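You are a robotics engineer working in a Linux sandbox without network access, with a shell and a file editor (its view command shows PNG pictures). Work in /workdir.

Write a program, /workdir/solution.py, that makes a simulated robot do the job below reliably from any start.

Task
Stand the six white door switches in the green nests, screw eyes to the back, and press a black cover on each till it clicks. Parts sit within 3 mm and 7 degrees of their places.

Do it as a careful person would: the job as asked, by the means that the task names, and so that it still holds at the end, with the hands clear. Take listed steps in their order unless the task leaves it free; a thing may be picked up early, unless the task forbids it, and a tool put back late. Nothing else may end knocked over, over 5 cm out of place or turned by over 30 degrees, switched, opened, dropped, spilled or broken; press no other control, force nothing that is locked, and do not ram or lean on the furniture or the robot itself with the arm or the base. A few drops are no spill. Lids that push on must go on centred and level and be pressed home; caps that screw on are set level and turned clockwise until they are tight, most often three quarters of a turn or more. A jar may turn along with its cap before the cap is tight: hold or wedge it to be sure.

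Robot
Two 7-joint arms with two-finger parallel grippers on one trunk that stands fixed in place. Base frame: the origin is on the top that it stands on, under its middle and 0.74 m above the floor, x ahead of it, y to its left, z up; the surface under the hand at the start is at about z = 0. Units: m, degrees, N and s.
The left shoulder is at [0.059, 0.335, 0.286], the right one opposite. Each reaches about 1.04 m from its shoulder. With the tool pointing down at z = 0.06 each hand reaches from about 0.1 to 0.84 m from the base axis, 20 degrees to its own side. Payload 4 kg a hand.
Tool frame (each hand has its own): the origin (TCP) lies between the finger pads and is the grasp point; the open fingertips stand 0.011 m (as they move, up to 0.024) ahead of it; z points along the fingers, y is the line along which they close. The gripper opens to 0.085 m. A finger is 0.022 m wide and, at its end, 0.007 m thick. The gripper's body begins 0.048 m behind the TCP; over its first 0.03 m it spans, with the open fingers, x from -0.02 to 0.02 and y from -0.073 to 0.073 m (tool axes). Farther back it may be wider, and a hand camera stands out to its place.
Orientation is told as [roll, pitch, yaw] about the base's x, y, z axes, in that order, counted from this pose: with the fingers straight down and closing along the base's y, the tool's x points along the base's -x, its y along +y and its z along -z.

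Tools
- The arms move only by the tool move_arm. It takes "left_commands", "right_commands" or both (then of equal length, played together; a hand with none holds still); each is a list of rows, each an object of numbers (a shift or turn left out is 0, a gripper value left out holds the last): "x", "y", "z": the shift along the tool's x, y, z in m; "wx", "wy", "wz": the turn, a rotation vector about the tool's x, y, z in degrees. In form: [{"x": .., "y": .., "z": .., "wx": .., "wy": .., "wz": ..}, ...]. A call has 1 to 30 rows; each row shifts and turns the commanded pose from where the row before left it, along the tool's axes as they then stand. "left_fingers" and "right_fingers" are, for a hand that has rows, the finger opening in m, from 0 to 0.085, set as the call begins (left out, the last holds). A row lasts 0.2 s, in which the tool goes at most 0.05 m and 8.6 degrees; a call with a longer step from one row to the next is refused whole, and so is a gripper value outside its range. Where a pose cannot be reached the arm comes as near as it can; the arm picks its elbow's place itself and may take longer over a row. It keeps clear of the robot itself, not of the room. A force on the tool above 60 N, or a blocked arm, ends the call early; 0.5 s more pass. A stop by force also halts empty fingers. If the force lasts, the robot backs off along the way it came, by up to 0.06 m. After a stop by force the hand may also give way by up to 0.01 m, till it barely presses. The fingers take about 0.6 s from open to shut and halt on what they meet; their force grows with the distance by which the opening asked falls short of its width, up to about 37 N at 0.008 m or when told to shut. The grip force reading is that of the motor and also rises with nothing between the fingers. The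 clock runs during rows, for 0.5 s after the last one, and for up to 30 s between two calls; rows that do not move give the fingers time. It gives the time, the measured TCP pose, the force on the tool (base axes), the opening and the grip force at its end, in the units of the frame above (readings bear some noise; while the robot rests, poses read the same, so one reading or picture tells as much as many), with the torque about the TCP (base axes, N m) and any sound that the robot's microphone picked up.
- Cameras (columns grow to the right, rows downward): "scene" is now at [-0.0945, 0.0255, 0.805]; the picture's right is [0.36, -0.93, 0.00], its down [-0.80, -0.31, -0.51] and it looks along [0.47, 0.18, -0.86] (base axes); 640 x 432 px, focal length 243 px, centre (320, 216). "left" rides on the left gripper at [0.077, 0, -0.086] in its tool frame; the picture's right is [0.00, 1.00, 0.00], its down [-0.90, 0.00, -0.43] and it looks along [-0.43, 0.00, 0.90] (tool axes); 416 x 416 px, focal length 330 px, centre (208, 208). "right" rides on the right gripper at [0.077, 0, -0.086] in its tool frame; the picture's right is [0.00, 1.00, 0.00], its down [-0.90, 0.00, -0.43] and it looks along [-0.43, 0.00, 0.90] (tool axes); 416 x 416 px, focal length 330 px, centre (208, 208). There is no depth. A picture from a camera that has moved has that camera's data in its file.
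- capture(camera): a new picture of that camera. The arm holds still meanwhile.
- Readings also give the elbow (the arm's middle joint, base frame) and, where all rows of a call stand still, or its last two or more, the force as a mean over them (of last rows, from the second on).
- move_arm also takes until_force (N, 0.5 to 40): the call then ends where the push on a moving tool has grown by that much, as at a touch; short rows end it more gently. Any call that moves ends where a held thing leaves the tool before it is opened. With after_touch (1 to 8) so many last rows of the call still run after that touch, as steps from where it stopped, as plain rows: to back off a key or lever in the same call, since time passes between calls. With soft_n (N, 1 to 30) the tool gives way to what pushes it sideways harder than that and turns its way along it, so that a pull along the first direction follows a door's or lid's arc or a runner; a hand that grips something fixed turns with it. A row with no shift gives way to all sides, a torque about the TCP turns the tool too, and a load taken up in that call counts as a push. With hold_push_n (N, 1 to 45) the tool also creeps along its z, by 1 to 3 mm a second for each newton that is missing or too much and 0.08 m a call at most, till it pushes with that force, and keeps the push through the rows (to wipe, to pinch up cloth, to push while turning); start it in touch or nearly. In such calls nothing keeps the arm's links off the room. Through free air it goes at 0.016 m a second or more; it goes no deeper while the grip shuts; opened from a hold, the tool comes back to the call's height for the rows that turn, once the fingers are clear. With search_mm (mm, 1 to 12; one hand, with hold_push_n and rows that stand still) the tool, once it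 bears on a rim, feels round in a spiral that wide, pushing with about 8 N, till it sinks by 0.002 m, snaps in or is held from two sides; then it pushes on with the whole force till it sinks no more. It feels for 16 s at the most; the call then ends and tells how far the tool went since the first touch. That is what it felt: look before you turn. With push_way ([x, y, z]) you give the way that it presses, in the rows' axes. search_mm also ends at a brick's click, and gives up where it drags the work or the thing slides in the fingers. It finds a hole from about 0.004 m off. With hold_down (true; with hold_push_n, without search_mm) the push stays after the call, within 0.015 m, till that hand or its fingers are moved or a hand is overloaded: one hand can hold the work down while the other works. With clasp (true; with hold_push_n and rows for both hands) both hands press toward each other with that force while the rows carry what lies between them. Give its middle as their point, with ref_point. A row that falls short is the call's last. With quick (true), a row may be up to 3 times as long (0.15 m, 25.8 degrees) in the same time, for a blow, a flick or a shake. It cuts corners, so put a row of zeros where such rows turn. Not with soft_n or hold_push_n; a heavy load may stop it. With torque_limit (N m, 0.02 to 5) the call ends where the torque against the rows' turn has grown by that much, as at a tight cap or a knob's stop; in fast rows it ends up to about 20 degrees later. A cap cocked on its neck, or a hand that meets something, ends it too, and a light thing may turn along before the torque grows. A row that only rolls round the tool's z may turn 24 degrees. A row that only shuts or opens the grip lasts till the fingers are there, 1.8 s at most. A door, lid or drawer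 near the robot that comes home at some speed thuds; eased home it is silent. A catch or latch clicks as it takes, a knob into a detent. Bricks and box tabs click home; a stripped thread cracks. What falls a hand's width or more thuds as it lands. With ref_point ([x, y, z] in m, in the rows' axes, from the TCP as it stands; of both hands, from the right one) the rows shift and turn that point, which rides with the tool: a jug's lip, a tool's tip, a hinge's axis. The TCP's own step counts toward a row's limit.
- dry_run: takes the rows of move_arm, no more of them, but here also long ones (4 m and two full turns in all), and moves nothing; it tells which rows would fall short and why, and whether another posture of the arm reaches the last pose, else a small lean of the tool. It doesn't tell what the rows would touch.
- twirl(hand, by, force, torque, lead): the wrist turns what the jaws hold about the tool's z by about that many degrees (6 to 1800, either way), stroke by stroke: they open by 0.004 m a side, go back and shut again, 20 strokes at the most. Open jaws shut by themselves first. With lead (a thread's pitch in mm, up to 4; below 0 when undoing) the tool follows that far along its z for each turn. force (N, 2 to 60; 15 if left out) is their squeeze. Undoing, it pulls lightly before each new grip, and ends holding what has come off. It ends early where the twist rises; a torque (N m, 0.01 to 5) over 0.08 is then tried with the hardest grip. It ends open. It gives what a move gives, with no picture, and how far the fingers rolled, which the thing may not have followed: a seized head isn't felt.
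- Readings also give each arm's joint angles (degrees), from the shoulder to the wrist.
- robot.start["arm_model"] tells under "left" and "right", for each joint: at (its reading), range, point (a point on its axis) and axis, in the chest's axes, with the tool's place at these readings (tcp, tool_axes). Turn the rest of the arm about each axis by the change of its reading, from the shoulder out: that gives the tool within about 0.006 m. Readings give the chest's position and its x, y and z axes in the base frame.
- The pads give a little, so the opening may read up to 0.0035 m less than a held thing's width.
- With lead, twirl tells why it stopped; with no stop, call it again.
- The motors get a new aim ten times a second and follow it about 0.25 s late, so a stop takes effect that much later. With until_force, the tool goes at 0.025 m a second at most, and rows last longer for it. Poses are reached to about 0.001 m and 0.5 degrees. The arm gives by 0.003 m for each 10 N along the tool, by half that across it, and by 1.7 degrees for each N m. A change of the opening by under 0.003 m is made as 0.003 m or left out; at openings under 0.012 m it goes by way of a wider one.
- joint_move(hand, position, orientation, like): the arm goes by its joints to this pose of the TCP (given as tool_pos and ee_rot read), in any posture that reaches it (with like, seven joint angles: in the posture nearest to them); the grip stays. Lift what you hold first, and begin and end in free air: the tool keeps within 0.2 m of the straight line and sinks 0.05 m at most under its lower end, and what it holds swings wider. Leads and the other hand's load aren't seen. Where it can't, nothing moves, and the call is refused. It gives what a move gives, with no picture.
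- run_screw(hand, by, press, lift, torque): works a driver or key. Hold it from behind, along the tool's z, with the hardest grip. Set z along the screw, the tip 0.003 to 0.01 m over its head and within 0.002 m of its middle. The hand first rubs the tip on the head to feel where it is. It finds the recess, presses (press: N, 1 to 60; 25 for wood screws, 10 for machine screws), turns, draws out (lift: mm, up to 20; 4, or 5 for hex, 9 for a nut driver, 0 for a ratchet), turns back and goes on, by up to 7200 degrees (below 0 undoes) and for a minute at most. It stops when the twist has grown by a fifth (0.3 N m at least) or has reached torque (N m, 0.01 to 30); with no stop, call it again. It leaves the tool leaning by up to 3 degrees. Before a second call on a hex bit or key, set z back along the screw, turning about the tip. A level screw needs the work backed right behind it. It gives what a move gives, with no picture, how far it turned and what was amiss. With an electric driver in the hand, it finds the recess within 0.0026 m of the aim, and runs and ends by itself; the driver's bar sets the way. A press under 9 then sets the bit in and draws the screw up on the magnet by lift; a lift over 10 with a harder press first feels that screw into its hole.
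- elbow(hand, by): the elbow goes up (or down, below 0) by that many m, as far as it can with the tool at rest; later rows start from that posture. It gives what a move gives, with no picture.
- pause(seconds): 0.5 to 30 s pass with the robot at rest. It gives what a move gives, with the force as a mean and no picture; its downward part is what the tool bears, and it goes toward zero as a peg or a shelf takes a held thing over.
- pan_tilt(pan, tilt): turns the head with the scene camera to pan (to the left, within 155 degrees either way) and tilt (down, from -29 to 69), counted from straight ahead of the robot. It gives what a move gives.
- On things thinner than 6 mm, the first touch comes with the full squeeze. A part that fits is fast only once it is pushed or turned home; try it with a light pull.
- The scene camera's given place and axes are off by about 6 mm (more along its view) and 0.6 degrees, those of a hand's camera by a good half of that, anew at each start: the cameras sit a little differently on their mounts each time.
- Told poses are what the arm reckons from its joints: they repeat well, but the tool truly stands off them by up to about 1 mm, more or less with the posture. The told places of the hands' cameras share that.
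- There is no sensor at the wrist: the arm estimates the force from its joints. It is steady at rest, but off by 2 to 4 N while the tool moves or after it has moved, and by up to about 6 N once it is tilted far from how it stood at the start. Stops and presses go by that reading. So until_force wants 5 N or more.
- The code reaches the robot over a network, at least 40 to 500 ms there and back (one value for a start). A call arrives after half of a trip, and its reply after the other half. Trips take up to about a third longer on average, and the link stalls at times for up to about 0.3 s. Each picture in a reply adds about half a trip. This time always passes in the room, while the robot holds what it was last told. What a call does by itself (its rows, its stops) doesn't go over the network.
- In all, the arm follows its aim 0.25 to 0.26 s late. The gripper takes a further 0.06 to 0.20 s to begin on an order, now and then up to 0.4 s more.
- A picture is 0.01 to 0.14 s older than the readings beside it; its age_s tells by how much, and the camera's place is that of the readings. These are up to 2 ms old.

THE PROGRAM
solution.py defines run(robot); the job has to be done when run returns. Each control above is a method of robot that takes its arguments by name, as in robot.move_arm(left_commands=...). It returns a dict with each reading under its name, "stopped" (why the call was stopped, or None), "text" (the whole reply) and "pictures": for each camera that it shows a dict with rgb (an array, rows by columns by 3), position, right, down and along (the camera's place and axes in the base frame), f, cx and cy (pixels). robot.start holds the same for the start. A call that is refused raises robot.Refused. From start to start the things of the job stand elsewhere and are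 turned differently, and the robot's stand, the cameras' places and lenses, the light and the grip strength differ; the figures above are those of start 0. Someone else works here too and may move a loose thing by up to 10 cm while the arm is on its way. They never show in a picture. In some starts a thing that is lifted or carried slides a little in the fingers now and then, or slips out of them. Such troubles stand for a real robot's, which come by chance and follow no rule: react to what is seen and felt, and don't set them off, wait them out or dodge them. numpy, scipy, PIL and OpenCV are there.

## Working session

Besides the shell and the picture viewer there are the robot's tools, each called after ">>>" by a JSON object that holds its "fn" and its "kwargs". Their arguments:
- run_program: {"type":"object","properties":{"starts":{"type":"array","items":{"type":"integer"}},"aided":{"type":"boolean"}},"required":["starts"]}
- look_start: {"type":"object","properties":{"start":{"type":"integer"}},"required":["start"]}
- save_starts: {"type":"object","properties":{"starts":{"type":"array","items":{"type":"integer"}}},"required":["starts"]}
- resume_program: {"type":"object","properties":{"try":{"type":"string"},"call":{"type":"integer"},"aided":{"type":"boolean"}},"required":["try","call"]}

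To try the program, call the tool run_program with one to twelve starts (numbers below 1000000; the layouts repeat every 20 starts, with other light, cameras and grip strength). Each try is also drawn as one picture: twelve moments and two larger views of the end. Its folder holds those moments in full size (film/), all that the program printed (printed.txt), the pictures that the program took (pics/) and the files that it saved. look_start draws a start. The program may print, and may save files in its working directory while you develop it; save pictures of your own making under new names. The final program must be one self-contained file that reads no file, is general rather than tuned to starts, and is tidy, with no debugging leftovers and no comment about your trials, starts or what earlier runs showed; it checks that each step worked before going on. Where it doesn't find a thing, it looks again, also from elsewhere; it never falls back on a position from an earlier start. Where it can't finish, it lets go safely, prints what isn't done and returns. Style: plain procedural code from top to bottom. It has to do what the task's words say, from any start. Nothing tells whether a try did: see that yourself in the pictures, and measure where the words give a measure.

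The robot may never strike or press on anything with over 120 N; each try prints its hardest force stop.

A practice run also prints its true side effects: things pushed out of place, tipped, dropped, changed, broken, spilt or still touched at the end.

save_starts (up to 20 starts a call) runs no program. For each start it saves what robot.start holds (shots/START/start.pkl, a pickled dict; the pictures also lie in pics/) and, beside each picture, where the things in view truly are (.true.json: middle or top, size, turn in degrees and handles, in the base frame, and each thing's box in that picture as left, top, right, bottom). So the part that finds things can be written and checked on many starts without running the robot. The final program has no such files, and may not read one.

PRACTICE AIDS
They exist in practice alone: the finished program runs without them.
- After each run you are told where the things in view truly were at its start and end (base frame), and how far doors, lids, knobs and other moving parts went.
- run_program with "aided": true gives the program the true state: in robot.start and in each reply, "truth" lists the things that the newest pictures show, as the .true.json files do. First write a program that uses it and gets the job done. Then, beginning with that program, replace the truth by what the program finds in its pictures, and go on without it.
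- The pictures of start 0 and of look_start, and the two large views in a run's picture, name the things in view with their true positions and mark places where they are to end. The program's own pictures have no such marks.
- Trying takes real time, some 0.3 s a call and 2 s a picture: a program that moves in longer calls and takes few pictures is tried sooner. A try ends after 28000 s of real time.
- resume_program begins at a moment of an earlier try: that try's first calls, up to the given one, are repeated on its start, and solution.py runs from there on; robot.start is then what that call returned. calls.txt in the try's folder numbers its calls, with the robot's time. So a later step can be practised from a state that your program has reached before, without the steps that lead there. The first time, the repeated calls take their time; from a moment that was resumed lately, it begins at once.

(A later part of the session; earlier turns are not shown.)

```bash
cd /workdir; cat src/4_job.py
```

```text
# ---------------------------------------------------------------- the job

SURVEY = [(120, 520), (380, 430), (410, 150), (130, 170), (160, -110), (410, -110)]  # views that span the bench
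APPROACH = 45  # the height over a grasp or a nest at which the hand arrives and leaves

# Choices for gripping a part that lies awkwardly, the best first: how far the tool leans along the pinched faces,
# how far aside and how deep the fingertips take them, and how far the pads stand off square to them.
LEANS = (0, 15, -15, 30, -30, 42, -42, 50, -50, 58, -58)
BITES = ((0, 6), (7, 6), (-7, 6), (0, 2.5), (7, 3.5), (-7, 3.5), (9.5, 2), (-9.5, 2))
SKEWS = (turn(), turn(z=7), turn(z=-7), turn(x=5), turn(x=-5), turn(x=18), turn(x=-18))


def survey(variant=0):
    """Look over the bench for the fixture and the parts. Once all are found, whatever else is there is clutter."""
    pics = [pic for pic in (view(spot, 440, variant) for spot in SURVEY) if pic]
    if job.fixture is None:
        find_fixture(pics)
    if job.fixture is not None:
        for pic in pics:
            take_stock(pic, strict=variant == 0)
        note("SURVEY", [(part.kind.name, round(part.score, 2)) for part in job.loose])  #D
        if not job.clutter.any() and all_found(SWITCH) and all_found(COVER):
            job.clutter = grown(~job.free & (sum(from_above(pic, pic.evidence > 0) for pic in pics) > 0.5), 2)


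def all_found(kind):
    parts = sum(job.fitted, [part for part in job.loose if part.score > SURE])
    return sum(part.kind is kind for part in parts) >= len(NESTS)


def view_near_fixture(place, distance, variant):
    pic = view(place, distance, variant)
    if pic:
        refit_fixture(pic)
    return pic


def seek_stray(kind, place):
    """Look for a part that lies on the fixture or leans on something: each likely patch from three sides."""
    overview = view_near_fixture(place, 330, 0)
    if overview is None:
        return
    weigh_pixels(overview, kind)
    for spot in sorted((spot for spot, _ in patches(overview, 20)), key=lambda spot: length(spot - place))[:4]:
        pics = [pic for pic in (view_near_fixture(spot, 250, variant) for variant in (0, 1, 1)) if pic]
        part = find_stray(pics, kind, spot) if len(pics) > 1 else None
        note("  STRAY", spot.round(), part and (round(part.score, 2), part.detail, part.pose))  #D
        if part and part.score > FAINT:
            part.score = 1.0
            accept(part)
        if all_found(kind):
            break


def look_around(kind, place):
    """Look round a place, from farther off and from other sides, until all parts of a kind are accounted for."""
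    for variant, distance in ((0, 280), (1, 440), (1, 280)):
        pic = view(place, distance, variant)
        if pic:
            take_stock(pic)
            if all_found(kind):
                return
    seek_stray(kind, place)


def inspect():
    """Check the list of what is in the nests against a picture. A cover counts only if it was heard to click."""
    pic = view(job.fixture[:3, 3], 260)
    if pic and refit_fixture(pic):
        for nest, parts in enumerate(job.fitted):
            level = nest_level(pic, nest)
            if level is not None and level < len(parts):
                note("NEST LOST", nest, level)  #D
                del parts[level:]
            elif level == SWITCH.level and not parts:
                parts.extend(filter(None, [find_in_nest(pic, SWITCH, nest)]))
                note("ADOPTED", nest, len(parts))  #D


def open_nests(kind):
    return [nest for nest, parts in enumerate(job.fitted) if len(parts) == kind.level - 1]


def candidates(kind):
    """The surest loose parts nearest to the fixture, as many as are needed; the farthest to the left come first."""
    parts = [part for part in job.loose if part.kind is kind]
    parts.sort(key=lambda part: length(middle(part) - job.fixture[:3, 3]) + 1000 * max(0, SURE - part.score))
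    return sorted(parts[:len(open_nests(kind))], key=lambda part: -length(middle(part) - SHOULDER["right"]))


def hands_for(part):
    """Both hands, the one that has the easier way to a part first."""
    distance = {hand: length(middle(part)[:2] - SHOULDER[hand][:2]) for hand in SIDE}
    return sorted(SIDE, key=lambda hand: abs(distance[hand] - 450) + 150 * (hand in job.parked))


def can_hold(hand, pose, hold, heights):
    """Whether a hand has the reach and the room to grip or let go of a part at this pose."""
    tool = pose @ hold.pose
    return (tool[2, 2] < -0.5 and in_reach(hand, tool) and in_reach(hand, raised(tool, APPROACH))
            and all(room(heights, hand_points(round(opening)), tool) > 0.3 for opening in (hold.opening, hold.width)))


def looks_down(pose, hold):
    """Whether the hand's camera would see a part from above."""
    return (pose @ hold.pose @ MOUNT)[2, 2] < -0.64


def nests_for(kind, hand, hold, heights):
    return [nest for nest in open_nests(kind) if can_hold(hand, seat_pose(kind, nest), hold, heights)]


def fitting_plans(part, heights, around_nests):
    """Ways to take a part straight into a nest."""
    for hold, hand in product(part.kind.fitting, hands_for(part)):
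        if looks_down(part.pose, hold) and can_hold(hand, part.pose, hold, heights):
            for nest in nests_for(part.kind, hand, hold, around_nests)[:3]:
                yield Record(part=part, hand=hand, grasp=hold, nest=nest, target=seat_pose(part.kind, nest))


def clears_bench(pose, hold):
    tool = pose @ hold.pose
    lowest = (apply(tool, hand_points(round(opening)))[:, 2].min() for opening in (hold.opening, hold.width))
    return tool[2, 2] < -0.5 and all(z > 1.2 for z in lowest)


def released(kind, axes, place=(0, 0)):
    return raised(resting(kind, axes, place), 2)


def shifting_grasps(kind, pose, skew, overhead=True):
    """Grasps of a part as it lies, the most upright first, with nothing between the pads wider than the pinch."""
    down = -pose[2, :3]
    for lean, play, (centre, axis, width), (slide, depth), side in product(LEANS, PLAYS, kind.pinches, BITES, (1, -1)):
        across = side * np.eye(3)[axis]
        level = unit(np.cross(across, down))
        axes = np.c_[level, across, np.cross(level, across)] @ turn(y=lean)
        tip = centre + axes @ (slide, 0, depth)
        x, y, z = ((kind.shape.points - tip) @ axes).T
        if abs(down[axis]) < 0.71 and (np.abs(y[(np.abs(x) < 12) & (z < 1)]) < width / 2 + 0.5).all():
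            hold = grasp(tip, axes @ skew, width, play)
            if looks_down(pose, hold) == overhead and clears_bench(pose, hold):
                yield hold


def onward_ways(kind, rest, around_nests):
    """Hands and grasps with which a part that lies this way up can go on: into a nest, or to the usual way up."""
    if rest is kind.rests[0]:
        return [way for way in product(SIDE, kind.fitting[:2]) if nests_for(kind, *way, around_nests)]
    grasps = (hold for hold in shifting_grasps(kind, resting(kind, rest, (0, 0)), turn())
              if any(clears_bench(released(kind, release), hold) for release in kind.releases))
    return list(product(SIDE, islice(grasps, 2)))


def free_spots(part, rest, ways, heights):
    """Places and turns on open bench, near the fixture first, at which a part can be taken in one of the ways."""
    clear = cv2.dilate(heights, disc(22)) < 1
    places = [apply(job.fixture, (x, y, 0)) for x, y in sorted(product(span(240, 30), span(330, 30)), key=length)]
    places = [place for place in places if clear[tuple(cells(place)[::-1])] and length(place - middle(part)) > 40]
    for place, yaw in product(places[:80:2], range(0, 360, 45)):
        if any(can_hold(hand, resting(part.kind, turn(z=yaw) @ rest, place), hold, heights) for hand, hold in ways):
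            yield place, yaw


def shifting_plans(part, heights, around_nests):
    """Ways to lay a part on open bench: the usual way up, else part of the way there, and a stray even as it is."""
    kind, usual = part.kind, part.kind.rests[0]
    stages = [(usual, kind.releases)] + [(rest, [rest]) for rest in kind.rests[1:]]
    if part.stray:
        stages.append((usual, [part.pose[:3, :3]]))
    for overhead, skew in product((True, False), SKEWS):
        takes = product(shifting_grasps(kind, part.pose, skew, overhead), hands_for(part))
        takes = [(hand, hold) for hold, hand in takes if can_hold(hand, part.pose, hold, heights)]
        for rest, releases in stages if takes else []:
            spots = cycle(free_spots(part, rest, onward_ways(kind, rest, around_nests), heights))
            for release, (hand, hold) in product(releases, takes):
                if clears_bench(released(kind, release), hold):
                    targets = (released(kind, turn(z=yaw) @ release, place) for place, yaw in islice(spots, 24))
                    for target in islice((pose for pose in targets if can_hold(hand, pose, hold, heights)), 1):
                        yield Record(part=part, hand=hand, grasp=hold, nest=None, target=target)


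def gist(plan):
    """What tells one plan from another when tries are counted."""
    where = tuple(np.rint(middle(plan.part) / 30)) if plan.nest is None else plan.nest
    return plan.hand, where, tuple(np.rint(10 * plan.grasp.pose[:3, 0]))


def workable(plan):
    """Whether the whole way of a plan is clear and in reach."""
    hand, hold, heights = plan.hand, plan.grasp, height_map([plan.part])
    take, put = plan.part.pose @ hold.pose, plan.target @ hold.pose
    over, load = raised(take, APPROACH), carried_points(hold.width + 2, plan.part.kind, inv(hold.pose))
    fetch = next(routes(hand, job.aim[hand], over, carried_points(hold.opening + 2), heights), None)
    bring = fetch and next(routes(hand, over, raised(put, APPROACH), load, heights), None)
    if not bring:
        return False
    make_way_for(hand)
    return rehearse(hand, fetch + [[take], [over]] + bring + [[put]])


def choose_plan(kind, tries):
    """The first workable plan not yet tried twice: into a nest if possible, else to a better place. Strays go first."""
    around_nests = height_map(without=[parts[0] for parts in job.fitted if parts and kind is COVER])
    options = product(((fitting_plans, 1), (shifting_plans, 0)), candidates(kind))
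    for (plans, margin), part in sorted(options, key=lambda option: not option[1].stray):
        heights, spent = height_map([part], margin), tries.copy()
        for plan in islice((plan for plan in plans(part, heights, around_nests) if spent[gist(plan)] < 2), 60):
            if workable(plan):
                note("PLAN", kind.name, plan.hand, "nest", plan.nest, "part", part.pose, "tool", part.pose @ plan.grasp.pose, "to", plan.target, plan.grasp.width, plan.grasp.opening, "lean", round(length(swing(-UP, (part.pose @ plan.grasp.pose)[:3, 2]))), round(length(swing(-UP, (plan.target @ plan.grasp.pose)[:3, 2]))))  #D
                return plan
            spent[gist(plan)] += 1
    return None


def lose_track_of(part):
    job.loose = except_for(job.loose, [part])
    look_around(part.kind, middle(part))


def holding(hand):
    return job.held is not None and grip_width(hand) > 4


def approach(plan):
    """Bring the open hand over a part; gives a picture of it, taken beforehand if the camera would lie too flat."""
    hand, hold, part = plan.hand, plan.grasp, plan.part
    if hand not in job.calibrated:
        view(middle(part), 400, hands=[hand])
    overhead = looks_down(part.pose, hold)
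    earlier = None if overhead else view(middle(part), 280) or view(middle(part), 400)
    make_way_for(hand)
    set_fingers(hand, hold.opening)
    if hand in job.calibrated and travel(hand, raised(part.pose @ hold.pose, APPROACH)):
        return capture(hand) if overhead else earlier
    return None


def pick(plan):
    """Take a last look at the part, grip it and lift it; says whether it is in the hand."""
    hand, hold, planned = plan.hand, plan.grasp, plan.part
    pic = approach(plan)
    if pic is None:
        return False
    take_stock(pic)
    seen = (part for part in job.loose if part.seen is pic or part.stray)
    part = next((part for part in seen if length(middle(part) - middle(planned)) < 16), None)
    if part is None:
        note("not there")  #D
        lose_track_of(planned)
        return False
    if part.kind is not planned.kind or not close(part.pose, planned.pose, 10, 15):
        return False
    take = part.pose @ hold.pose
    if room(height_map([part], margin=0), hand_points(hold.opening), take) < -1:
        return False
    if go_straight(hand, take @ frame((0, 0, -22))) and feel_to(hand, take):
        set_fingers(hand, 0)
        note("  grip", round(grip_width(hand), 1), job.reading[hand + "_grasp_force"], "err", (tool_pose(hand) - take)[:3, 3].round(1))  #D
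        if abs(grip_width(hand) - hold.width) < 3:
            job.loose = except_for(job.loose, [part])
            pose = inv(tool_pose(hand)) @ part.pose
            job.held = Record(kind=part.kind, hand=hand, grasp=hold, pose=inv(hold.pose), origin=part.pose)
            job.held.pose[[0, 2], 3] = pose[[0, 2], 3]
            go_straight(hand, raised(take, APPROACH))
            return True
        set_fingers(hand, hold.opening)
    note("GRASP FAILED")  #D
    go_straight(hand, job.aim[hand] @ frame((0, 0, -APPROACH)))
    lose_track_of(part)
    return False


def let_go(hand):
    """Open the fingers and lift the hand clear."""
    set_fingers(hand, max(job.held.grasp.opening, round(grip_width(hand))))
    job.held = None
    go_straight(hand, raised(job.aim[hand], APPROACH))


def line_up(plan):
    """Bring the held part over its nest, going by a picture of both; gives the tool's pose with the part home."""
    hand, kind = plan.hand, job.held.kind
    for _ in range(4):
        if not holding(hand):
            break
        pic = capture(hand)
        held = find_in_hand(pic)
        if held is None or not refit_fixture(pic):
            break
        put = seat_pose(kind, plan.nest) @ inv(held)
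        over = raised(put, kind.hover)
        nearly = raised(over, max(0, job.aim[hand][2, 3] - over[2, 3] - 3))
        if not (in_reach(hand, put) and go_straight(hand, nearly) and feel_to(hand, over)):
            break
        if close(pic.tool, over, 3.5, 2):
            return put
    return None


def height_over(hand, pose):
    return tool_pose(hand)[2, 3] - pose[2, 3]


def work_in(hand, force):
    """Feel round for the place where the held part sinks in, and there push it down with this force."""
    down = [float(-value) for value in job.aim[hand][2, :3]]
    move(hand, [job.aim[hand]] * 5, hold_push_n=force, search_mm=3, push_way=down)
    note("  work in", job.reading["t"], str(job.reading["stopped"])[28:60].replace(" ", "_"), job.heard)  #D
    job.aim[hand] = tool_pose(hand)


def insert_switch(hand, put):
    """Lower the switch into its pocket; says whether it reached the bottom."""
    feel_to(hand, raised(put, -2), stride=4)
    note("  insert", (tool_pose(hand) - put)[:3, 3].round(1), job.reading[hand + "_contact_force"])  #D
    if 3 < height_over(hand, put) < 18:
        work_in(hand, 10)
        note("  inserted", (tool_pose(hand) - put)[:3, 3].round(1), job.reading[hand + "_contact_force"])  #D
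    return height_over(hand, put) < 3


def press_cover(hand, put):
    """Set the cover on its switch, work it in if it stands high, and press ever harder; says whether it snapped on."""
    job.heard = ""
    feel_to(hand, raised(put, 1), stride=4)
    note("  touch", (tool_pose(hand) - put)[:3, 3].round(1), job.reading[hand + "_contact_force"], job.reading["t"], job.heard)  #D
    if 2.2 < height_over(hand, put) < 9:
        work_in(hand, 30)
    start = job.aim[hand]
    for depth in range(5, 30, 3):
        if "snap" in job.heard or height_over(hand, put) > 4 or job.reading[hand + "_contact_force"][2] > 34:
            break
        move(hand, line(job.aim[hand], raised(start, -depth), 1.5))
        note("  press", depth, (tool_pose(hand) - put)[:3, 3].round(1), job.reading[hand + "_contact_force"], job.heard)  #D
    note("  pressed", (tool_pose(hand) - put)[:3, 3].round(1), job.reading[hand + "_contact_force"], job.heard)  #D
    move(hand, line(job.aim[hand], raised(start, height_over(hand, start)), 5))
    return "snap" in job.heard


def fit(plan):
    """Bring the held part into its nest, in up to three tries; says whether it is home."""
    hand, kind = plan.hand, job.held.kind
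    put = plan.target @ inv(job.held.pose)
    if not travel(hand, raised(put, APPROACH)):
        return False
    feel_to(hand, raised(put, kind.hover + 2))
    for _ in range(3):
        put = line_up(plan)
        if put is None:
            break
        if (insert_switch if kind is SWITCH else press_cover)(hand, put):
            return True
        go_straight(hand, raised(job.aim[hand], kind.hover - height_over(hand, put)))
    go_straight(hand, raised(job.aim[hand], APPROACH - kind.hover))
    return False


def lay_down(hand, pose):
    """Lower the held part onto the bench at this pose and let go; says whether it got there."""
    put = pose @ job.held.grasp.pose
    if not (holding(hand) and travel(hand, raised(put, APPROACH))):
        return False
    feel_to(hand, raised(put, -2), stride=4)
    let_go(hand)
    return True


def put_away(hand, pose):
    """Get rid of the held part: lay it at this pose on the bench, or else set it down on what is below the hand."""
    if not lay_down(hand, pose):
        note("LOST", holding(hand), tool_pose(hand))  #D
        if holding(hand):
            feel_to(hand, raised(job.aim[hand], -job.aim[hand][2, 3]))
        let_go(hand)


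def deliver(plan):
    """Carry the held part to its target, or else back to where it lay, and see where it has ended."""
    hand, kind, nest = plan.hand, job.held.kind, plan.nest
    if nest is not None and fit(plan):
        let_go(hand)
        pic = capture(hand)
        refit_fixture(pic)
        part = find_in_nest(pic, kind, nest)
        job.fitted[nest].append(part or Record(kind=kind, pose=NESTS[nest] @ kind.seat))
        if part is None:
            note("NOT SEATED")  #D
            inspect()
        return
    arrived = nest is None and lay_down(hand, plan.target)
    if not arrived:
        note("DELIVERY FAILED")  #D
        put_away(hand, plan.part.pose)
    place = tool_pose(hand)[:3, 3]
    if not arrived:
        inspect()
    look_around(kind, place)


def fit_all(kind):
    """Fit parts of one kind until no nest is open for them, or nothing more can be done."""
    searches, tries = 0, Counter()
    for _ in range(30):
        if not open_nests(kind):
            break
        for hand in SIDE:
            if job.reading[hand + "_joint angles"][5] < -15:
                unfold_wrist(hand)
        plan = choose_plan(kind, tries)
        if plan:
            tries[gist(plan)] += 1
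            if pick(plan):
                deliver(plan)
        elif searches < 2:
            note("NO PLAN", [part.pose for part in candidates(kind)])  #D
            searches, tries = searches + 1, Counter()
            survey(searches)
            for place in [job.fixture[:3, 3]] + [middle(part) for part in candidates(kind)]:
                look_around(kind, place)
        else:
            break


def assemble():
    """Find the fixture, fit the switches and then the covers, and check them; what is amiss gets a second round."""
    for variant in range(3):
        if job.fixture is None:
            survey(variant)
    if job.fixture is None:
        print("The fixture with the green nests was not found.")
        return
    for _ in range(2):
        fit_all(SWITCH)
        fit_all(COVER)
        inspect()
        if all(len(parts) == COVER.level for parts in job.fitted):
            break


def run(robot):
    robot = debug_begin(robot)  #D
    vars(job).update(robot=robot, reading=robot.start, heard="", parked=set(), calibrated=set(), held=None, loose=[],
                     fixture=None, fitted=[[] for _ in NESTS], mount=dict.fromkeys(SIDE, MOUNT),
                     free=np.zeros(MAP_SIZE, bool), clutter=np.zeros(MAP_SIZE, bool))
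    job.aim = {hand: tool_pose(hand) for hand in SIDE}
    try:
        assemble()
    except robot.Refused as refusal:
        print("The robot refused a call:", refusal)
        if job.held:
            put_away(job.held.hand, job.held.origin)
    for hand in SIDE:
        park(hand)
    for kind in (SWITCH, COVER):
        missing = sum(len(parts) < kind.level for parts in job.fitted)
        if missing:
            print(f"Not done: the {kind.name} is not fitted in {missing} of the six nests.")
        else:
            print(f"Every nest has its {kind.name}.")
```

```bash
cd /workdir; sed -n 1,290p src/2_vision.py
```

```text
# ---------------------------------------------------------------- fitting shapes to pictures

def picture(shot, hand, tool, opening):
    """A picture with its brightness evened out, the pixels that aren't blue bench, and the edges by direction."""
    rgb = cv2.GaussianBlur(shot["rgb"].astype(np.float32), (0, 0), 0.5)
    red, green, blue = np.moveaxis(cv2.GaussianBlur(rgb, (0, 0), 0.7), 2, 0)
    tint = (blue - red) / (blue + red + 10)
    bluish = (tint > 0.6 * np.percentile(tint, 95)) & (blue > green) & (blue > 0.6 * np.percentile(blue, 90))
    bench_tint, bench_blue = (np.median(tint[bluish]), np.median(blue[bluish])) if bluish.any() else (1.0, 255.0)
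    other = np.maximum((0.8 - tint / bench_tint) / 0.4, (0.55 - blue / bench_blue) / 0.25)
    greens = green > 1.06 * np.maximum(red, blue) + 2
    rgb *= 200 / bench_blue
    soft = cv2.GaussianBlur(np.sqrt(rgb + 8), (0, 0), 0.6)
    lines = cv2.Canny(np.clip(soft * 12, 0, 255).astype(np.uint8), 18, 30, L2gradient=True) > 0
    return Record(hand=hand, tool=tool, opening=opening, camera=tool @ job.mount[hand], rgb=rgb, greens=greens,
                  other=(other > 0.5) | greens, edges=edge_maps(soft), lines=lines, size=np.array(blue.shape[::-1]),
                  focal=shot["f"], centre=np.array([shot["cx"], shot["cy"]]) - 0.5)


def edge_maps(soft):
    """How clearly each pixel lies on an edge, for eight directions of the edge's normal."""
    across, down = (cv2.Sobel(soft, cv2.CV_32F, *order, scale=1 / 8) for order in ((1, 0), (0, 1)))
    slope = [length(across * math.cos(angle) + down * math.sin(angle)) for angle in np.arange(8) * math.pi / 8]
    clearness = [np.tanh(np.maximum(slope[i] - slope[i - 4], 0) / 0.5) for i in range(8)]
    return np.array([cv2.GaussianBlur(layer, (0, 0), 0.6) for layer in clearness])


def project(pic, points):
    """Pixels of points that are given in the camera's frame."""
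    return points[..., :2] / np.maximum(points[..., 2:], 1) * pic.focal + pic.centre


def pixel_size(pic, place):
    return max(apply(inv(pic.camera), place)[2], 50) / pic.focal


def pixel_normals(pic, points, ways):
    along = unit(project(pic, points + 0.1 * ways) - project(pic, points))
    return np.stack([-along[..., 1], along[..., 0]], -1)


def on_level(pic, pixels, z):
    """Where the rays through pixels meet the height z."""
    flat = (np.asarray(pixels, float) - pic.centre) / pic.focal
    rays = np.concatenate([flat, np.ones_like(flat[..., :1])], -1) @ pic.camera[:3, :3].T
    return pic.camera[:3, 3] + rays * (z - pic.camera[2, 3]) / np.minimum(rays[..., 2:], -0.05)


def hidden(points, eye, shape):
    """Which points have a body of the shape between them and the eye."""
    behind = np.zeros(len(points), bool)
    for planes in shape.planes:
        rate = (eye - points) @ planes[:, :3].T
        part = (planes[:, 3] - 0.1 - points @ planes[:, :3].T) / np.where(np.abs(rate) < 1e-9, 1e-9, rate)
        enter, leave = np.where(rate < 0, part, -np.inf).max(1), np.where(rate >= 0, part, np.inf).min(1)
        behind |= (enter < leave) & (leave > 0) & (enter < 1)
    return behind


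def visible(pic, shape, pose, blockers):
    """The indices of the shape's edge points that the picture shows. A blocker is a shape and its pose."""
    eye = apply(inv(pose), pic.camera[:3, 3])
    sight = unit(eye - shape.points)
    first, second = ((sight * normal).sum(1) for normal in shape.normals)
    crease = (shape.normals[0] * shape.normals[1]).sum(1) < 0.8
    pixels = project(pic, apply(inv(pic.camera) @ pose, shape.points))
    index = np.flatnonzero(((first * second < 0) | crease & (np.maximum(first, second) > 0))
                           & (np.abs((sight * shape.ways).sum(1)) < 0.97)
                           & (pixels > 4).all(1) & (pixels < pic.size - 5).all(1))
    for other, place in [(shape, pose)] + blockers:
        points = apply(inv(place) @ pose, shape.points[index])
        index = index[~hidden(points, apply(inv(place), pic.camera[:3, 3]), other)]
    return index


def edge_score(pic, points, ways):
    """How well edge points in the camera's frame lie on edges of the picture, from 0 to 1."""
    normals = pixel_normals(pic, points, ways)
    direction = np.rint(np.arctan2(normals[..., 1], normals[..., 0]) * 8 / math.pi).astype(int) % 8
    pixels = np.clip(np.rint(project(pic, points)), 0, pic.size - 1).astype(int)
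    return pic.edges[direction, pixels[..., 1], pixels[..., 0]].sum(-1) / max(points.shape[-2], 30)


def find_edges(pic, points, ways, reach):
    """For each point, the nearest clear edge within reach pixels along its normal: place, normal and weight."""
    pixels, normals = project(pic, points), pixel_normals(pic, points, ways)
    offsets = np.arange(-reach - 1.5, reach + 1.51, 0.5)
    profile = 0
    for aside in (-1, 0, 1):
        grid = (pixels + aside * normals[:, ::-1] * (1, -1))[:, None] + offsets[:, None] * normals[:, None]
        across, down = np.moveaxis(grid.astype(np.float32), 2, 0)
        profile = profile + cv2.remap(pic.rgb, across, down, cv2.INTER_CUBIC, borderMode=cv2.BORDER_REPLICATE) / 3
    slope, offsets = length(profile[:, 3:] - profile[:, :-3]), (offsets[3:] + offsets[:-3]) / 2
    inner = slope[:, 1:-1]
    worth = np.sqrt(inner) * np.exp(-(offsets[1:-1] / reach) ** 2) * (inner >= slope[:, :-2]) * (inner > slope[:, 2:])
    best = worth.argmax(1) + 1
    before, peak, after = (slope[np.arange(len(best)), best + k] for k in (-1, 0, 1))
    weights = np.clip((peak - 4) / 14, 0, 1) * (worth.max(1) > 0)
    offset = offsets[best] + np.clip(0.25 * (before - after) / np.minimum(before - 2 * peak + after, -1e-6), -0.5, 0.5)
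    return pixels + offset[:, None] * normals, normals, weights


def refine(pics, shape, pose, pivot, spread, blockers, start=(0,) * 6, reaches=(4, 3, 2, 1.5)):
    """Pull a shape onto the edges of the pictures; gives its pose and its edge score.

    It shifts and turns in the pivot's frame, where spread says how uncertain the given pose is.
    """
    step, local, prior = np.array(start, float), inv(pivot) @ pose, np.diag(1 / np.square(spread))
    views = []
    for pic in pics:
        index = visible(pic, shape, pivot @ nudge(step) @ local, blockers(pic))
        if len(index) > 20:
            points, ways = apply(local, shape.points[index]), shape.ways[index] @ local[:3, :3].T
            views.append((pic, inv(pic.camera) @ pivot, points, ways))

    def in_camera(to_camera, points, ways):
        whole = to_camera @ nudge(step)
        return apply(whole, points), ways @ whole[:3, :3].T

    for reach in reaches:
        found = [find_edges(view[0], *in_camera(*view[1:]), reach) for view in views]
        for _ in range(3):
            normal_matrix, pull = prior.copy(), -prior @ step
            for (pic, to_camera, points, ways), (pixels, normals, weights) in zip(views, found):
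                seen = in_camera(to_camera, points, ways)[0]
                miss = ((project(pic, seen) - pixels) * normals).sum(1)
                by_shift = np.c_[normals, -(normals * seen[:, :2]).sum(1) / seen[:, 2]] * pic.focal / seen[:, 2:]
                by_shift = by_shift @ to_camera[:3, :3]
                slopes = np.c_[by_shift, np.radians(np.cross(points @ nudge(step)[:3, :3].T, by_shift))]
                weighted = slopes.T * (0.7 * weights / (1 + (miss / (0.3 * reach)) ** 2) ** 2)
                normal_matrix, pull = normal_matrix + weighted @ slopes, pull - weighted @ miss
            step += np.linalg.solve(normal_matrix, pull)
    scores = []
    for pic, *edges in views:
        points, ways = in_camera(*edges)
        pixels, _, weights = find_edges(pic, points, ways, 2)
        scores.append((np.sqrt(weights) * np.exp(-(length(pixels - project(pic, points)) / 0.9) ** 2)).mean())
    return pivot @ nudge(step) @ local, float(np.mean(scores)) if scores else 0.0


def search(pics, shape, pose, pivot, spread, blockers, grid, tries=3):
    """Like refine, but from the best of a grid of steps, which gives the values for each of the six freedoms."""
    steps, local = np.array(list(product(*grid)), float), inv(pivot) @ pose
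    turns = Rotation.from_rotvec(steps[:, 3:], degrees=True).as_matrix().transpose(0, 2, 1)
    scores = np.zeros(len(steps))
    for pic in pics:
        index = visible(pic, shape, pose, blockers(pic))
        index = index[::len(index) // 100 + 1]
        to_camera = inv(pic.camera) @ pivot
        points = apply(to_camera, apply(local, shape.points[index]) @ turns + steps[:, None, :3])
        scores += edge_score(pic, points, shape.ways[index] @ local[:3, :3].T @ turns @ to_camera[:3, :3].T)
    fits = [refine(pics, shape, pose, pivot, spread, blockers)]
    for _ in range(tries):
        best = steps[scores.argmax()]
        fits.append(refine(pics, shape, pose, pivot, spread, blockers, best, (3, 2, 2, 1.5)))
        scores[length((steps - best) / spread) < 0.6] = 0
    return max(fits, key=lambda fit: fit[1])


def span(half, step):
    return np.arange(-half, half + 0.01, step)


def silhouette(pic, things, grow=0, corner=(0, 0), size=None):
    """The pixels that things cover, each a shape and its pose, in the whole picture or in a window of it."""
    mask = np.zeros(tuple(pic.size if size is None else size)[::-1], np.uint8)
    for shape, pose in things:
        to_camera = inv(pic.camera) @ pose
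        for corners in shape.corners:
            pixels = np.clip(project(pic, apply(to_camera, corners)) - corner, -2e4, 2e4)
            cv2.fillConvexPoly(mask, cv2.convexHull(np.rint(pixels * 8).astype(np.int32)), 1, shift=3)
    return grown(mask, grow)


def grown(mask, by):
    return cv2.dilate(mask.astype(np.uint8), disc(by)) > 0


def disc(radius):
    return cv2.getStructuringElement(cv2.MORPH_ELLIPSE, (2 * radius + 1,) * 2)


# ---------------------------------------------------------------- the map of the bench

CELL = 2.0
MAP_CORNER = np.array([-300.0, -900.0])
MAP_SIZE = (900, 600)
TALLEST = 280.0
TRUNK = [at_height(arc(*column), 800) for column in ((59, 335, 65), (59, -335, 65), (0, 0, 42))]  # with room to spare


def cells(points):
    """Column and row in the map; columns run along x."""
    return np.clip((points[..., :2] - MAP_CORNER) / CELL, 0, np.array(MAP_SIZE[::-1]) - 1).astype(np.int32)


def map_warp(pic, z):
    """The homography from the picture to the map, for things at the height z."""
    box = np.array([[0, 0], [1, 0], [1, 1], [0, 1]]) * 100.0 + pic.centre - 50
    places = (on_level(pic, box, z)[:, :2] - MAP_CORNER) / CELL - 0.5
    return cv2.getPerspectiveTransform(box.astype(np.float32), places.astype(np.float32))


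def from_above(pic, mask, z=0.0):
    return cv2.warpPerspective(mask.astype(np.float32), map_warp(pic, z), MAP_SIZE[::-1])


def clutter_pixels(pic):
    """Where the picture shows things that have nothing to do with the job."""
    clutter = job.clutter.astype(np.uint8)
    return np.any([cv2.warpPerspective(clutter, inv(map_warp(pic, z)), tuple(pic.size)) for z in (0, 15, 30)], 0)


def large_regions(mask, area):
    _, labels, stats, _ = cv2.connectedComponentsWithStats(mask.astype(np.uint8))
    return mask & (stats[:, cv2.CC_STAT_AREA] > area)[labels]


def tops(bodies):
    """A map of the heights of convex bodies, each given by its corners."""
    heights = np.zeros(MAP_SIZE, np.float32)
    for body in sorted(bodies, key=lambda body: body[:, 2].max()):
        cv2.fillConvexPoly(heights, cv2.convexHull(cells(body)), float(body[:, 2].max()))
    return heights


def height_map(without=(), margin=1):
    """How high things stand on the bench. Large unknown regions count as boards that rise towards the back."""
    taken = cv2.morphologyEx((~job.free).astype(np.uint8), cv2.MORPH_OPEN, disc(2)) > 0
    bench = np.flatnonzero(job.free.sum(0) > 100)
    if len(bench):
        taken[:, :bench[0] + 5] = False  # open air before the bench's front edge
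    large = large_regions(taken, 6000 / CELL ** 2)
    column = np.arange(MAP_SIZE[1])
    depth = (column - np.maximum.accumulate(np.where(large, -MAP_SIZE[1], column), axis=1)) * CELL
    unknown = np.where(large, np.minimum(15 + 2.75 * depth, TALLEST), 30 * taken).astype(np.float32)
    things = fixed_things(without) + loose_things(without)
    known = tops([apply(pose, corners) for shape, pose in things for corners in shape.corners])
    return np.max([cv2.dilate(unknown, disc(2)), cv2.dilate(known, disc(margin)), tops(TRUNK)], 0)


def room(heights, points, pose):
    """The least height of the tool's points over what is below them."""
    placed = apply(pose, points)
    column, row = cells(placed).T
    return (placed[:, 2] - heights[row, column]).min()


# ---------------------------------------------------------------- finding things

SURE, LIKELY, FAINT = 0.55, 0.42, 0.25  # scores of a loose part's fit


def except_for(parts, without):
    return [part for part in parts if not any(part is other for other in without)]


def fixed_things(without=()):
    if job.fixture is None:
        return []
    parts = except_for(sum(job.fitted, []), without)
    return [(FIXTURE, job.fixture)] + [(part.kind.shape, job.fixture @ part.pose) for part in parts]


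def loose_things(without=()):
    return [(part.kind.shape, part.pose) for part in except_for(job.loose, without)]


def hand_things(pic):
    held = [(job.held.kind.shape, pic.tool @ job.held.pose)] if job.held else []
    return [(fingers_shape(round(pic.opening)), pic.tool)] + held


def calibrate(pics):
    """Find where a camera truly sits on its hand, from the pads in pictures at different openings."""
    hand, mounts = pics[0].hand, []
    for pic in pics:
        pic.camera = MOUNT
        pose, score = search([pic], pads_shape(pic.opening), np.eye(4), MOUNT, (3, 3, 6, 0.35, 0.35, 0.35),
                             lambda _: [], (span(8, 0.5), span(8, 0.5), span(15, 1.5), [0], [0], [0]))
        mounts.append((gap(MOUNT, inv(pose) @ MOUNT), score))
        note("calibrate", hand, pic.opening, mounts[-1][0].round(2), round(score, 2))  #D
    if min(score for _, score in mounts) > 0.4 and length(np.ptp([step[:3] for step, _ in mounts], axis=0)) < 1.5:
        job.mount[hand] = MOUNT @ nudge(np.mean([step for step, _ in mounts], 0))
        job.calibrated.add(hand)


def nest_pattern(yaw):
    """The fixture as it would show in a map of green pixels: for the nests and against the plate round them."""
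    pattern = np.zeros((131, 131), np.float32)
```

```bash
cd /workdir; sed -n 290,560p src/2_vision.py; cat build.py
```

```text
    pattern = np.zeros((131, 131), np.float32)
    nests = [apply(nest, at_height(rect(-19, 31, 13), 0)) for nest in NESTS]
    for outline, value in [(at_height(PLATE, 0), -1)] + [(nest, 1) for nest in nests]:
        cv2.fillConvexPoly(pattern, np.rint((outline @ turn(z=yaw).T)[:, :2] / CELL + 65).astype(np.int32), value)
    return pattern / np.where(pattern > 0, (pattern > 0).sum(), (pattern < 0).sum()).astype(np.float32)


def find_fixture(pics):
    """Find the pattern of the six green nests, then fit the fixture's shape there."""
    best = (0.35, None, None)
    for pic in pics:
        greens = from_above(pic, pic.greens, 22)
        for yaw in span(40, 5):
            _, score, _, corner = cv2.minMaxLoc(cv2.matchTemplate(greens, nest_pattern(yaw), cv2.TM_CCORR))
            if score > best[0]:
                best = (score, pic, frame((*(MAP_CORNER + (np.array(corner) + 65.5) * CELL), 0), turn(z=yaw)))
    score, pic, pose = best
    note("nest pattern", round(score, 2), pose)  #D
    if pic:
        pose, score = search([pic], FIXTURE, pose, pose, (6, 6, 0.5, 0.05, 0.05, 4), hand_things,
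                             (span(9, 1.5), span(9, 1.5), [0], [0], [0], span(4, 1)))
        note("fixture", round(score, 2), pose)  #D
        job.fixture = pose if score > 0.3 else None


def refit_fixture(pic):
    """Bring the fixture's pose into line with this picture; says whether it was seen."""
    blockers = hand_things(pic) + fixed_things()[1:]
    pose, score = search([pic], FIXTURE, job.fixture, job.fixture, (3, 3, 1.5, 0.15, 0.15, 1), lambda _: blockers,
                         (span(6, 0.5), span(6, 0.5), span(3, 1.5), [0], [0], span(1, 0.5)), tries=2)
    note("  refit fixture", round(score, 2), pose)  #D
    show(pic, FIXTURE, pose, blockers)  #D
    if score > 0.45:
        job.fixture = pose
    return score > 0.45


def middle(part):
    return apply(part.pose, part.kind.middle)


def resting(kind, axes, place, floor=0.0):
    """The pose of a part that lies on the floor with its middle over a place."""
    origin = np.asarray(place[:2]) - (axes @ kind.middle)[:2]
    return frame((*origin, floor - (kind.shape.hull @ axes[2]).min()), axes)


def settled(kind, pose):
    """The nearest pose in which a part rests on the bench."""
    up = max((rest[2] for rest in kind.rests), key=lambda up: up @ pose[2, :3])
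    return resting(kind, (pose @ nudge(np.r_[0, 0, 0, swing(up, pose[2, :3])]))[:3, :3], apply(pose, kind.middle))


def in_front(pic):
    """What may hide a loose part."""
    return hand_things(pic) + (fixed_things() if pic.stray else [])


def explained(pic, shape, pose, region):
    """The share of the picture's lines in a region that lie on edges of the shape."""
    points = apply(inv(pic.camera) @ pose, shape.points[visible(pic, shape, pose, in_front(pic))])
    lines = np.argwhere(pic.lines & region)[:, ::-1]
    if len(points) == 0 or len(lines) == 0:
        return 0.0
    distances, _ = KDTree(project(pic, points)).query(lines)
    return float((distances < math.hypot(1.1, 0.5 * pic.focal / points[0, 2])).mean())


def coverage(pic, part):
    """How well a part fills a patch of the picture's evidence and explains the lines in it, from 0 to 1."""
    mask, margin = silhouette(pic, [(part.kind.shape, part.pose)]), round(2 / pixel_size(pic, middle(part)))
    inside, around = pic.evidence[mask], pic.evidence[grown(mask, 2 * margin + 2) & ~grown(mask, margin)]
    cut_off = mask[[0, -1]].any() or mask[:, [0, -1]].any()
    in_view = np.count_nonzero(inside) > 0.6 * max(len(inside), 30) and not cut_off
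    if not (in_view and part.kind.shade[0] < np.median(pic.rgb[mask, 0]) < part.kind.shade[1]):
        return 0.0
    filled, spilt = (inside > 0).sum() / np.count_nonzero(inside), (around > 0).mean()
    part.detail += [(round(explained(pic, part.kind.shape, part.pose, grown(mask, 3) & (pic.evidence != 0)), 2), round(float(filled), 2), round(float(spilt), 2))]  #D
    return filled * (1 - spilt) * explained(pic, part.kind.shape, part.pose, grown(mask, 3) & (pic.evidence != 0))


def fit_loose(pics, kind, pose):
    """Fit a loose part. In one picture it is taken to rest on the bench; in several it is a stray, free in all ways."""
    stray = len(pics) > 1
    if stray:
        spread, grid = (4, 4, 4, 12, 12, 12), [span(2, 2)] * 3 + [span(12, 6)] * 3
    else:
        spread, grid = (4, 4, 0.7, 1, 1, 8), (span(5, 1), span(5, 1), [0], [0], [0], span(9, 3))
    pose, edges = search(pics, kind.shape, pose, frame(apply(pose, kind.middle)), spread, in_front, grid, tries=1)
    part = Record(kind=kind, pose=pose, seen=pics[0], stray=stray)
    part.detail = [round(edges, 2)]  #D
    part.score = math.sqrt(edges) * np.mean([coverage(pic, part) for pic in pics])
    part.detail += [round(apply(pose, kind.shape.hull)[:, 2].min(), 1)]  #D
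    part.pose = pose if stray else settled(kind, pose)
    return part


def overlap(pic, kind, pose, shifts):
    """For each shift of a part, the evidence that it covers in the picture, in square mm."""
    place = apply(pose, kind.middle)
    size, centre = pixel_size(pic, place), np.rint(project(pic, apply(inv(pic.camera), place)))
    offsets = np.rint(project(pic, apply(inv(pic.camera), place + shifts)) - centre).astype(int)
    half, play = math.ceil(36 / size), np.abs(offsets).max()
    window = cv2.getRectSubPix(pic.evidence, (2 * int(half + play) + 1,) * 2, tuple(centre))
    mask = silhouette(pic, [(kind.shape, pose)], 0, centre - half, (2 * half + 1,) * 2)
    covered = cv2.matchTemplate(window, mask.astype(np.float32), cv2.TM_CCORR)
    return covered[offsets[:, 1] + play, offsets[:, 0] + play] * size ** 2


def recognise(pics, guesses, rise, tries):
    """The part that best explains the evidence. A guess is a kind and a rough pose, whose height may be off by rise."""
    shifts, ranked = np.array(list(product(span(14, 1.5), span(14, 1.5), span(rise, 2)))), []
    for kind, pose in guesses:
        scores = sum(overlap(pic, kind, pose, shifts) for pic in pics)
        ranked.append((scores.max(), kind, frame(shifts[scores.argmax()]) @ pose))
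    ranked.sort(key=lambda guess: -guess[0])
    return max((fit_loose(pics, kind, pose) for _, kind, pose in ranked[:tries]), key=lambda part: part.score)


def patches(pic, z):
    """The patches of evidence that have about the size of a part, each as its place at the height z and its pixels."""
    solid_evidence = cv2.morphologyEx((pic.evidence > 0).astype(np.uint8), cv2.MORPH_OPEN, disc(2))
    count, labels, stats, _ = cv2.connectedComponentsWithStats(solid_evidence)
    for label in range(1, count):
        corner, extent, area = stats[label, :2], stats[label, 2:4], stats[label, 4]
        place = on_level(pic, corner + extent / 2, z)
        size, whole = pixel_size(pic, place), (corner > 0).all() and (corner + extent < pic.size).all()
        if whole and 250 < area * size ** 2 < 3500 and extent.max() * size < 120 and size < 1.6:
            yield place, labels == label


def weigh_pixels(pic, stray=None):
    """Mark each pixel as evidence: 1 for a thing, -1 for background, and 0 for what is hidden or already known.

    The fixture counts as known, unless a stray of some kind is sought: that is lighter or darker than the plate.
    """
    things, known, fixture = pic.other, silhouette(pic, hand_things(pic), 4), silhouette(pic, fixed_things(), 2)
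    known |= things & clutter_pixels(pic) & ~silhouette(pic, loose_things(), 4)
    if stray:
        shade = pic.rgb[..., 0] / np.median(np.r_[pic.rgb[fixture & ~pic.greens & ~known, 0], [110] * 100])
        alike = shade > np.where(fixture, 1.25, 0.6) if stray is SWITCH else shade < np.where(fixture, 0.62, 1)
        things = things & alike & ~pic.greens
        fitted = [(shape, pose) for shape, pose in fixed_things() if shape is stray.shape]
        loose = loose_things(without=[part for part in job.loose if part.score < SURE])
        known |= silhouette(pic, fitted + loose + [(BRIGHT_SPOTS, job.fixture)] * (stray is SWITCH), 2)
    else:
        known |= fixture
    pic.stray, pic.evidence = stray, np.where(known, 0, np.where(grown(things & ~known, 1), 1, -1)).astype(np.float32)


def take_stock(pic, strict=False):
    """Update the list of loose parts and the map from a picture. If strict, only sure parts the usual way up count."""
    weigh_pixels(pic)
    job.free |= from_above(pic, (pic.evidence != 0) & ~pic.other | silhouette(pic, fixed_things(), 3)) > 0.5
    doubtful = []
    for part in list(job.loose):
        again = fit_loose([pic], part.kind, settled(part.kind, part.pose))
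        inside = pic.evidence[silhouette(pic, [(part.kind.shape, part.pose)])]
        if again.score > SURE:
            accept(again)
        elif len(inside) > 100 and (inside < 0).mean() > 0.6:
            job.loose = except_for(job.loose, [part])
            note("  gone", part.kind.name, part.pose)  #D
        elif not part.stray:
            doubtful.append(again)
    unknown = list(patches(pic, 8))
    for place, _ in unknown:
        guesses = [(kind, resting(kind, turn(z=yaw) @ rest, place)) for kind in (SWITCH, COVER)
                   for rest in (kind.rests[:1] if strict else kind.rests) for yaw in range(0, 360, 15)]
        doubtful.append(recognise([pic], guesses, rise=0, tries=12))
        if doubtful[-1].score <= LIKELY: note("  unknown", doubtful[-1].kind.name, round(doubtful[-1].score, 2), doubtful[-1].detail, doubtful[-1].pose)  #D
    for part in sorted(doubtful, key=lambda part: -part.score):
        if part.score > (SURE if strict else FAINT):
            accept(part)
    for _, patch in unknown:
        if not (silhouette(pic, loose_things()) & patch).any() and pic.evidence[grown(patch, 2)].all():
            job.free &= from_above(pic, patch) < 0.5


def accept(part):
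    """List a part that has been seen. A doubtful fit can't overrule a better one, and a faint one can only confirm."""
    pic, rivals = part.seen, [other for other in job.loose if length(middle(other) - middle(part)) < 16]
    for other in rivals:
        alike = other.kind is part.kind and close(other.pose, part.pose, 10, 15)
        if other.seen is pic or not alike and part.score < min(SURE, other.score):
            return
        part.score = max(part.score, alike * other.score)
    if part.score < LIKELY:
        return
    note("  see", part.kind.name, round(part.score, 2), part.detail, part.pose)  #D
    show(pic, part.kind.shape, part.pose, hand_things(pic))  #D
    job.loose = except_for(job.loose, rivals) + [part]
    mask = silhouette(pic, [(part.kind.shape, part.pose)], 2)
    job.free |= from_above(pic, grown(mask, 2)) > 0.5
    pic.evidence[mask] = 0


def find_stray(pics, kind, place):
    """The best fit, in pictures from several sides, of a part near a place: any way up, or perched over a seat."""
    for pic in pics:
        weigh_pixels(pic, kind)
    seat = min((seat_pose(kind, nest) for nest in range(len(NESTS))), key=lambda seat: length(seat[:3, 3] - place))
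    perched = [(kind, seat @ frame((0, 0, 6), turn(*tilt))) for tilt in product(span(20, 10), span(30, 10))]
    tumbled = [(kind, frame(place - axes @ kind.middle, axes)) for axes in Rotation.random(1500, 0).as_matrix()]
    fits = recognise(pics, perched, rise=6, tries=10), recognise(pics, tumbled, rise=16, tries=30)
    return max(fits, key=lambda part: part.score)


def find_in_hand(pic):
    """The held part's pose in the tool frame, or None. It counts as having slid only if the picture clearly says so."""
    part = job.held
    pose, pivot = pic.tool @ part.pose, pic.tool @ frame((0, 0, fingertip(part.grasp.width) - 4))
    blockers = [(pads_shape(round(pic.opening, 1)), pic.tool)]
    near, near_score = search([pic], part.kind.shape, pose, pivot, (0.4, 0.3, 0.4, 0.5, 0.5, 0.5), lambda _: blockers,
                              (span(1, 0.5), [0], span(1, 0.5), [0], [0], [0]))
    far, far_score = search([pic], part.kind.shape, pose, pivot, (3, 0.3, 3, 0.5, 5, 0.5), lambda _: blockers,
                            (span(12, 1), [0], span(12, 1), [0], span(36, 3), [0]))
    note("  in hand", *[(round(s, 2), gap(pivot, p @ inv(pic.tool @ part.pose) @ pivot).round(1)) for p, s in ((near, near_score), (far, far_score))], "SLID" * (far_score > near_score + 0.1))  #D
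    if far_score > near_score + 0.1:
        near, part.pose = far, inv(pic.tool) @ far
    show(pic, part.kind.shape, near, blockers)  #D
    return inv(pic.tool) @ near if max(near_score, far_score) > 0.42 else None


def seat_pose(kind, nest):
    return job.fixture @ NESTS[nest] @ kind.seat


def fit_at_seat(pic, kind, nest):
    seat = seat_pose(kind, nest)
    blockers = hand_things(pic) + fixed_things(without=job.fitted[nest])
    return refine([pic], kind.shape, seat, seat @ frame(kind.middle), (1.5, 1.5, 1.5, 3, 3, 3), lambda _: blockers,
                  reaches=(5, 3, 2, 1.5))


def nest_level(pic, nest):
    """How many parts a nest holds: green is none, white one and black two. As black can glare, edges count too."""
    top = silhouette(pic, [(NEST_TOP, job.fixture @ NESTS[nest])])
    top &= ~silhouette(pic, hand_things(pic) + loose_things(), 2)
    if top.sum() < 60:
        return None
    if pic.greens[top].mean() > 0.3:
        return 0
    switch_lead = fit_at_seat(pic, SWITCH, nest)[1] - fit_at_seat(pic, COVER, nest)[1]
    note("  level", nest, round(pic.greens[top].mean(), 2), round(np.median(pic.rgb[top, 0])), round(switch_lead, 2), top.sum())  #D
    return SWITCH.level if np.median(pic.rgb[top, 0]) + 200 * switch_lead > 115 else COVER.level


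def find_in_nest(pic, kind, nest):
    """The part, with its pose on the fixture, if the picture shows it seated in this nest."""
    pose, score = fit_at_seat(pic, kind, nest)
    note("  in nest", kind.name, nest, round(score, 2), gap(seat_pose(kind, nest), pose).round(2))  #D
    show(pic, kind.shape, pose, hand_things(pic))  #D
    seated = score > 0.55 and close(seat_pose(kind, nest), pose, 2.8, 5) and nest_level(pic, nest) == kind.level
    return Record(kind=kind, pose=inv(job.fixture) @ pose) if seated else None


import sys,glob,re
final=len(sys.argv)>1 and sys.argv[1]=='final'
files=sorted(glob.glob('/workdir/src/[1-4]_*.py'))+([] if final else ['/workdir/src/5_debug.py']+['/workdir/src/'+a for a in sys.argv[1:]])
t=''.join(open(f).read() for f in files)
if final: t=''.join(l for l in t.splitlines(True) if not l.rstrip().endswith('#D'))
open(sys.argv[2] if final and len(sys.argv)>2 else '/workdir/solution.py','w').write(t)
print(len(t.splitlines()),'lines')
```

```bash
cd /workdir; rm -rf src_027; cp -r src src_027; python3 build.py final; grep -nE "note\(|show\(|#D|DBG|detail|pickle|truth|open\(" solution.py; awk 'length>120' solution.py; python3 -m pyflakes solution.py 2>&1 | head; python3 -c "import solution; print('ok')"; md5sum solution.py; tail -c 300 solution.py | cat -A | tail -5
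```

```text
1462 lines
python3.13: No module named pyflakes
ok
69cdd891935473e4f9e6dbdaa3c415b3  solution.py
        missing = sum(len(parts) < kind.level for parts in job.fitted)$
        if missing:$
            print(f"Not done: the {kind.name} is not fitted in {missing} of the six nests.")$
        else:$
            print(f"Every nest has its {kind.name}.")$
```

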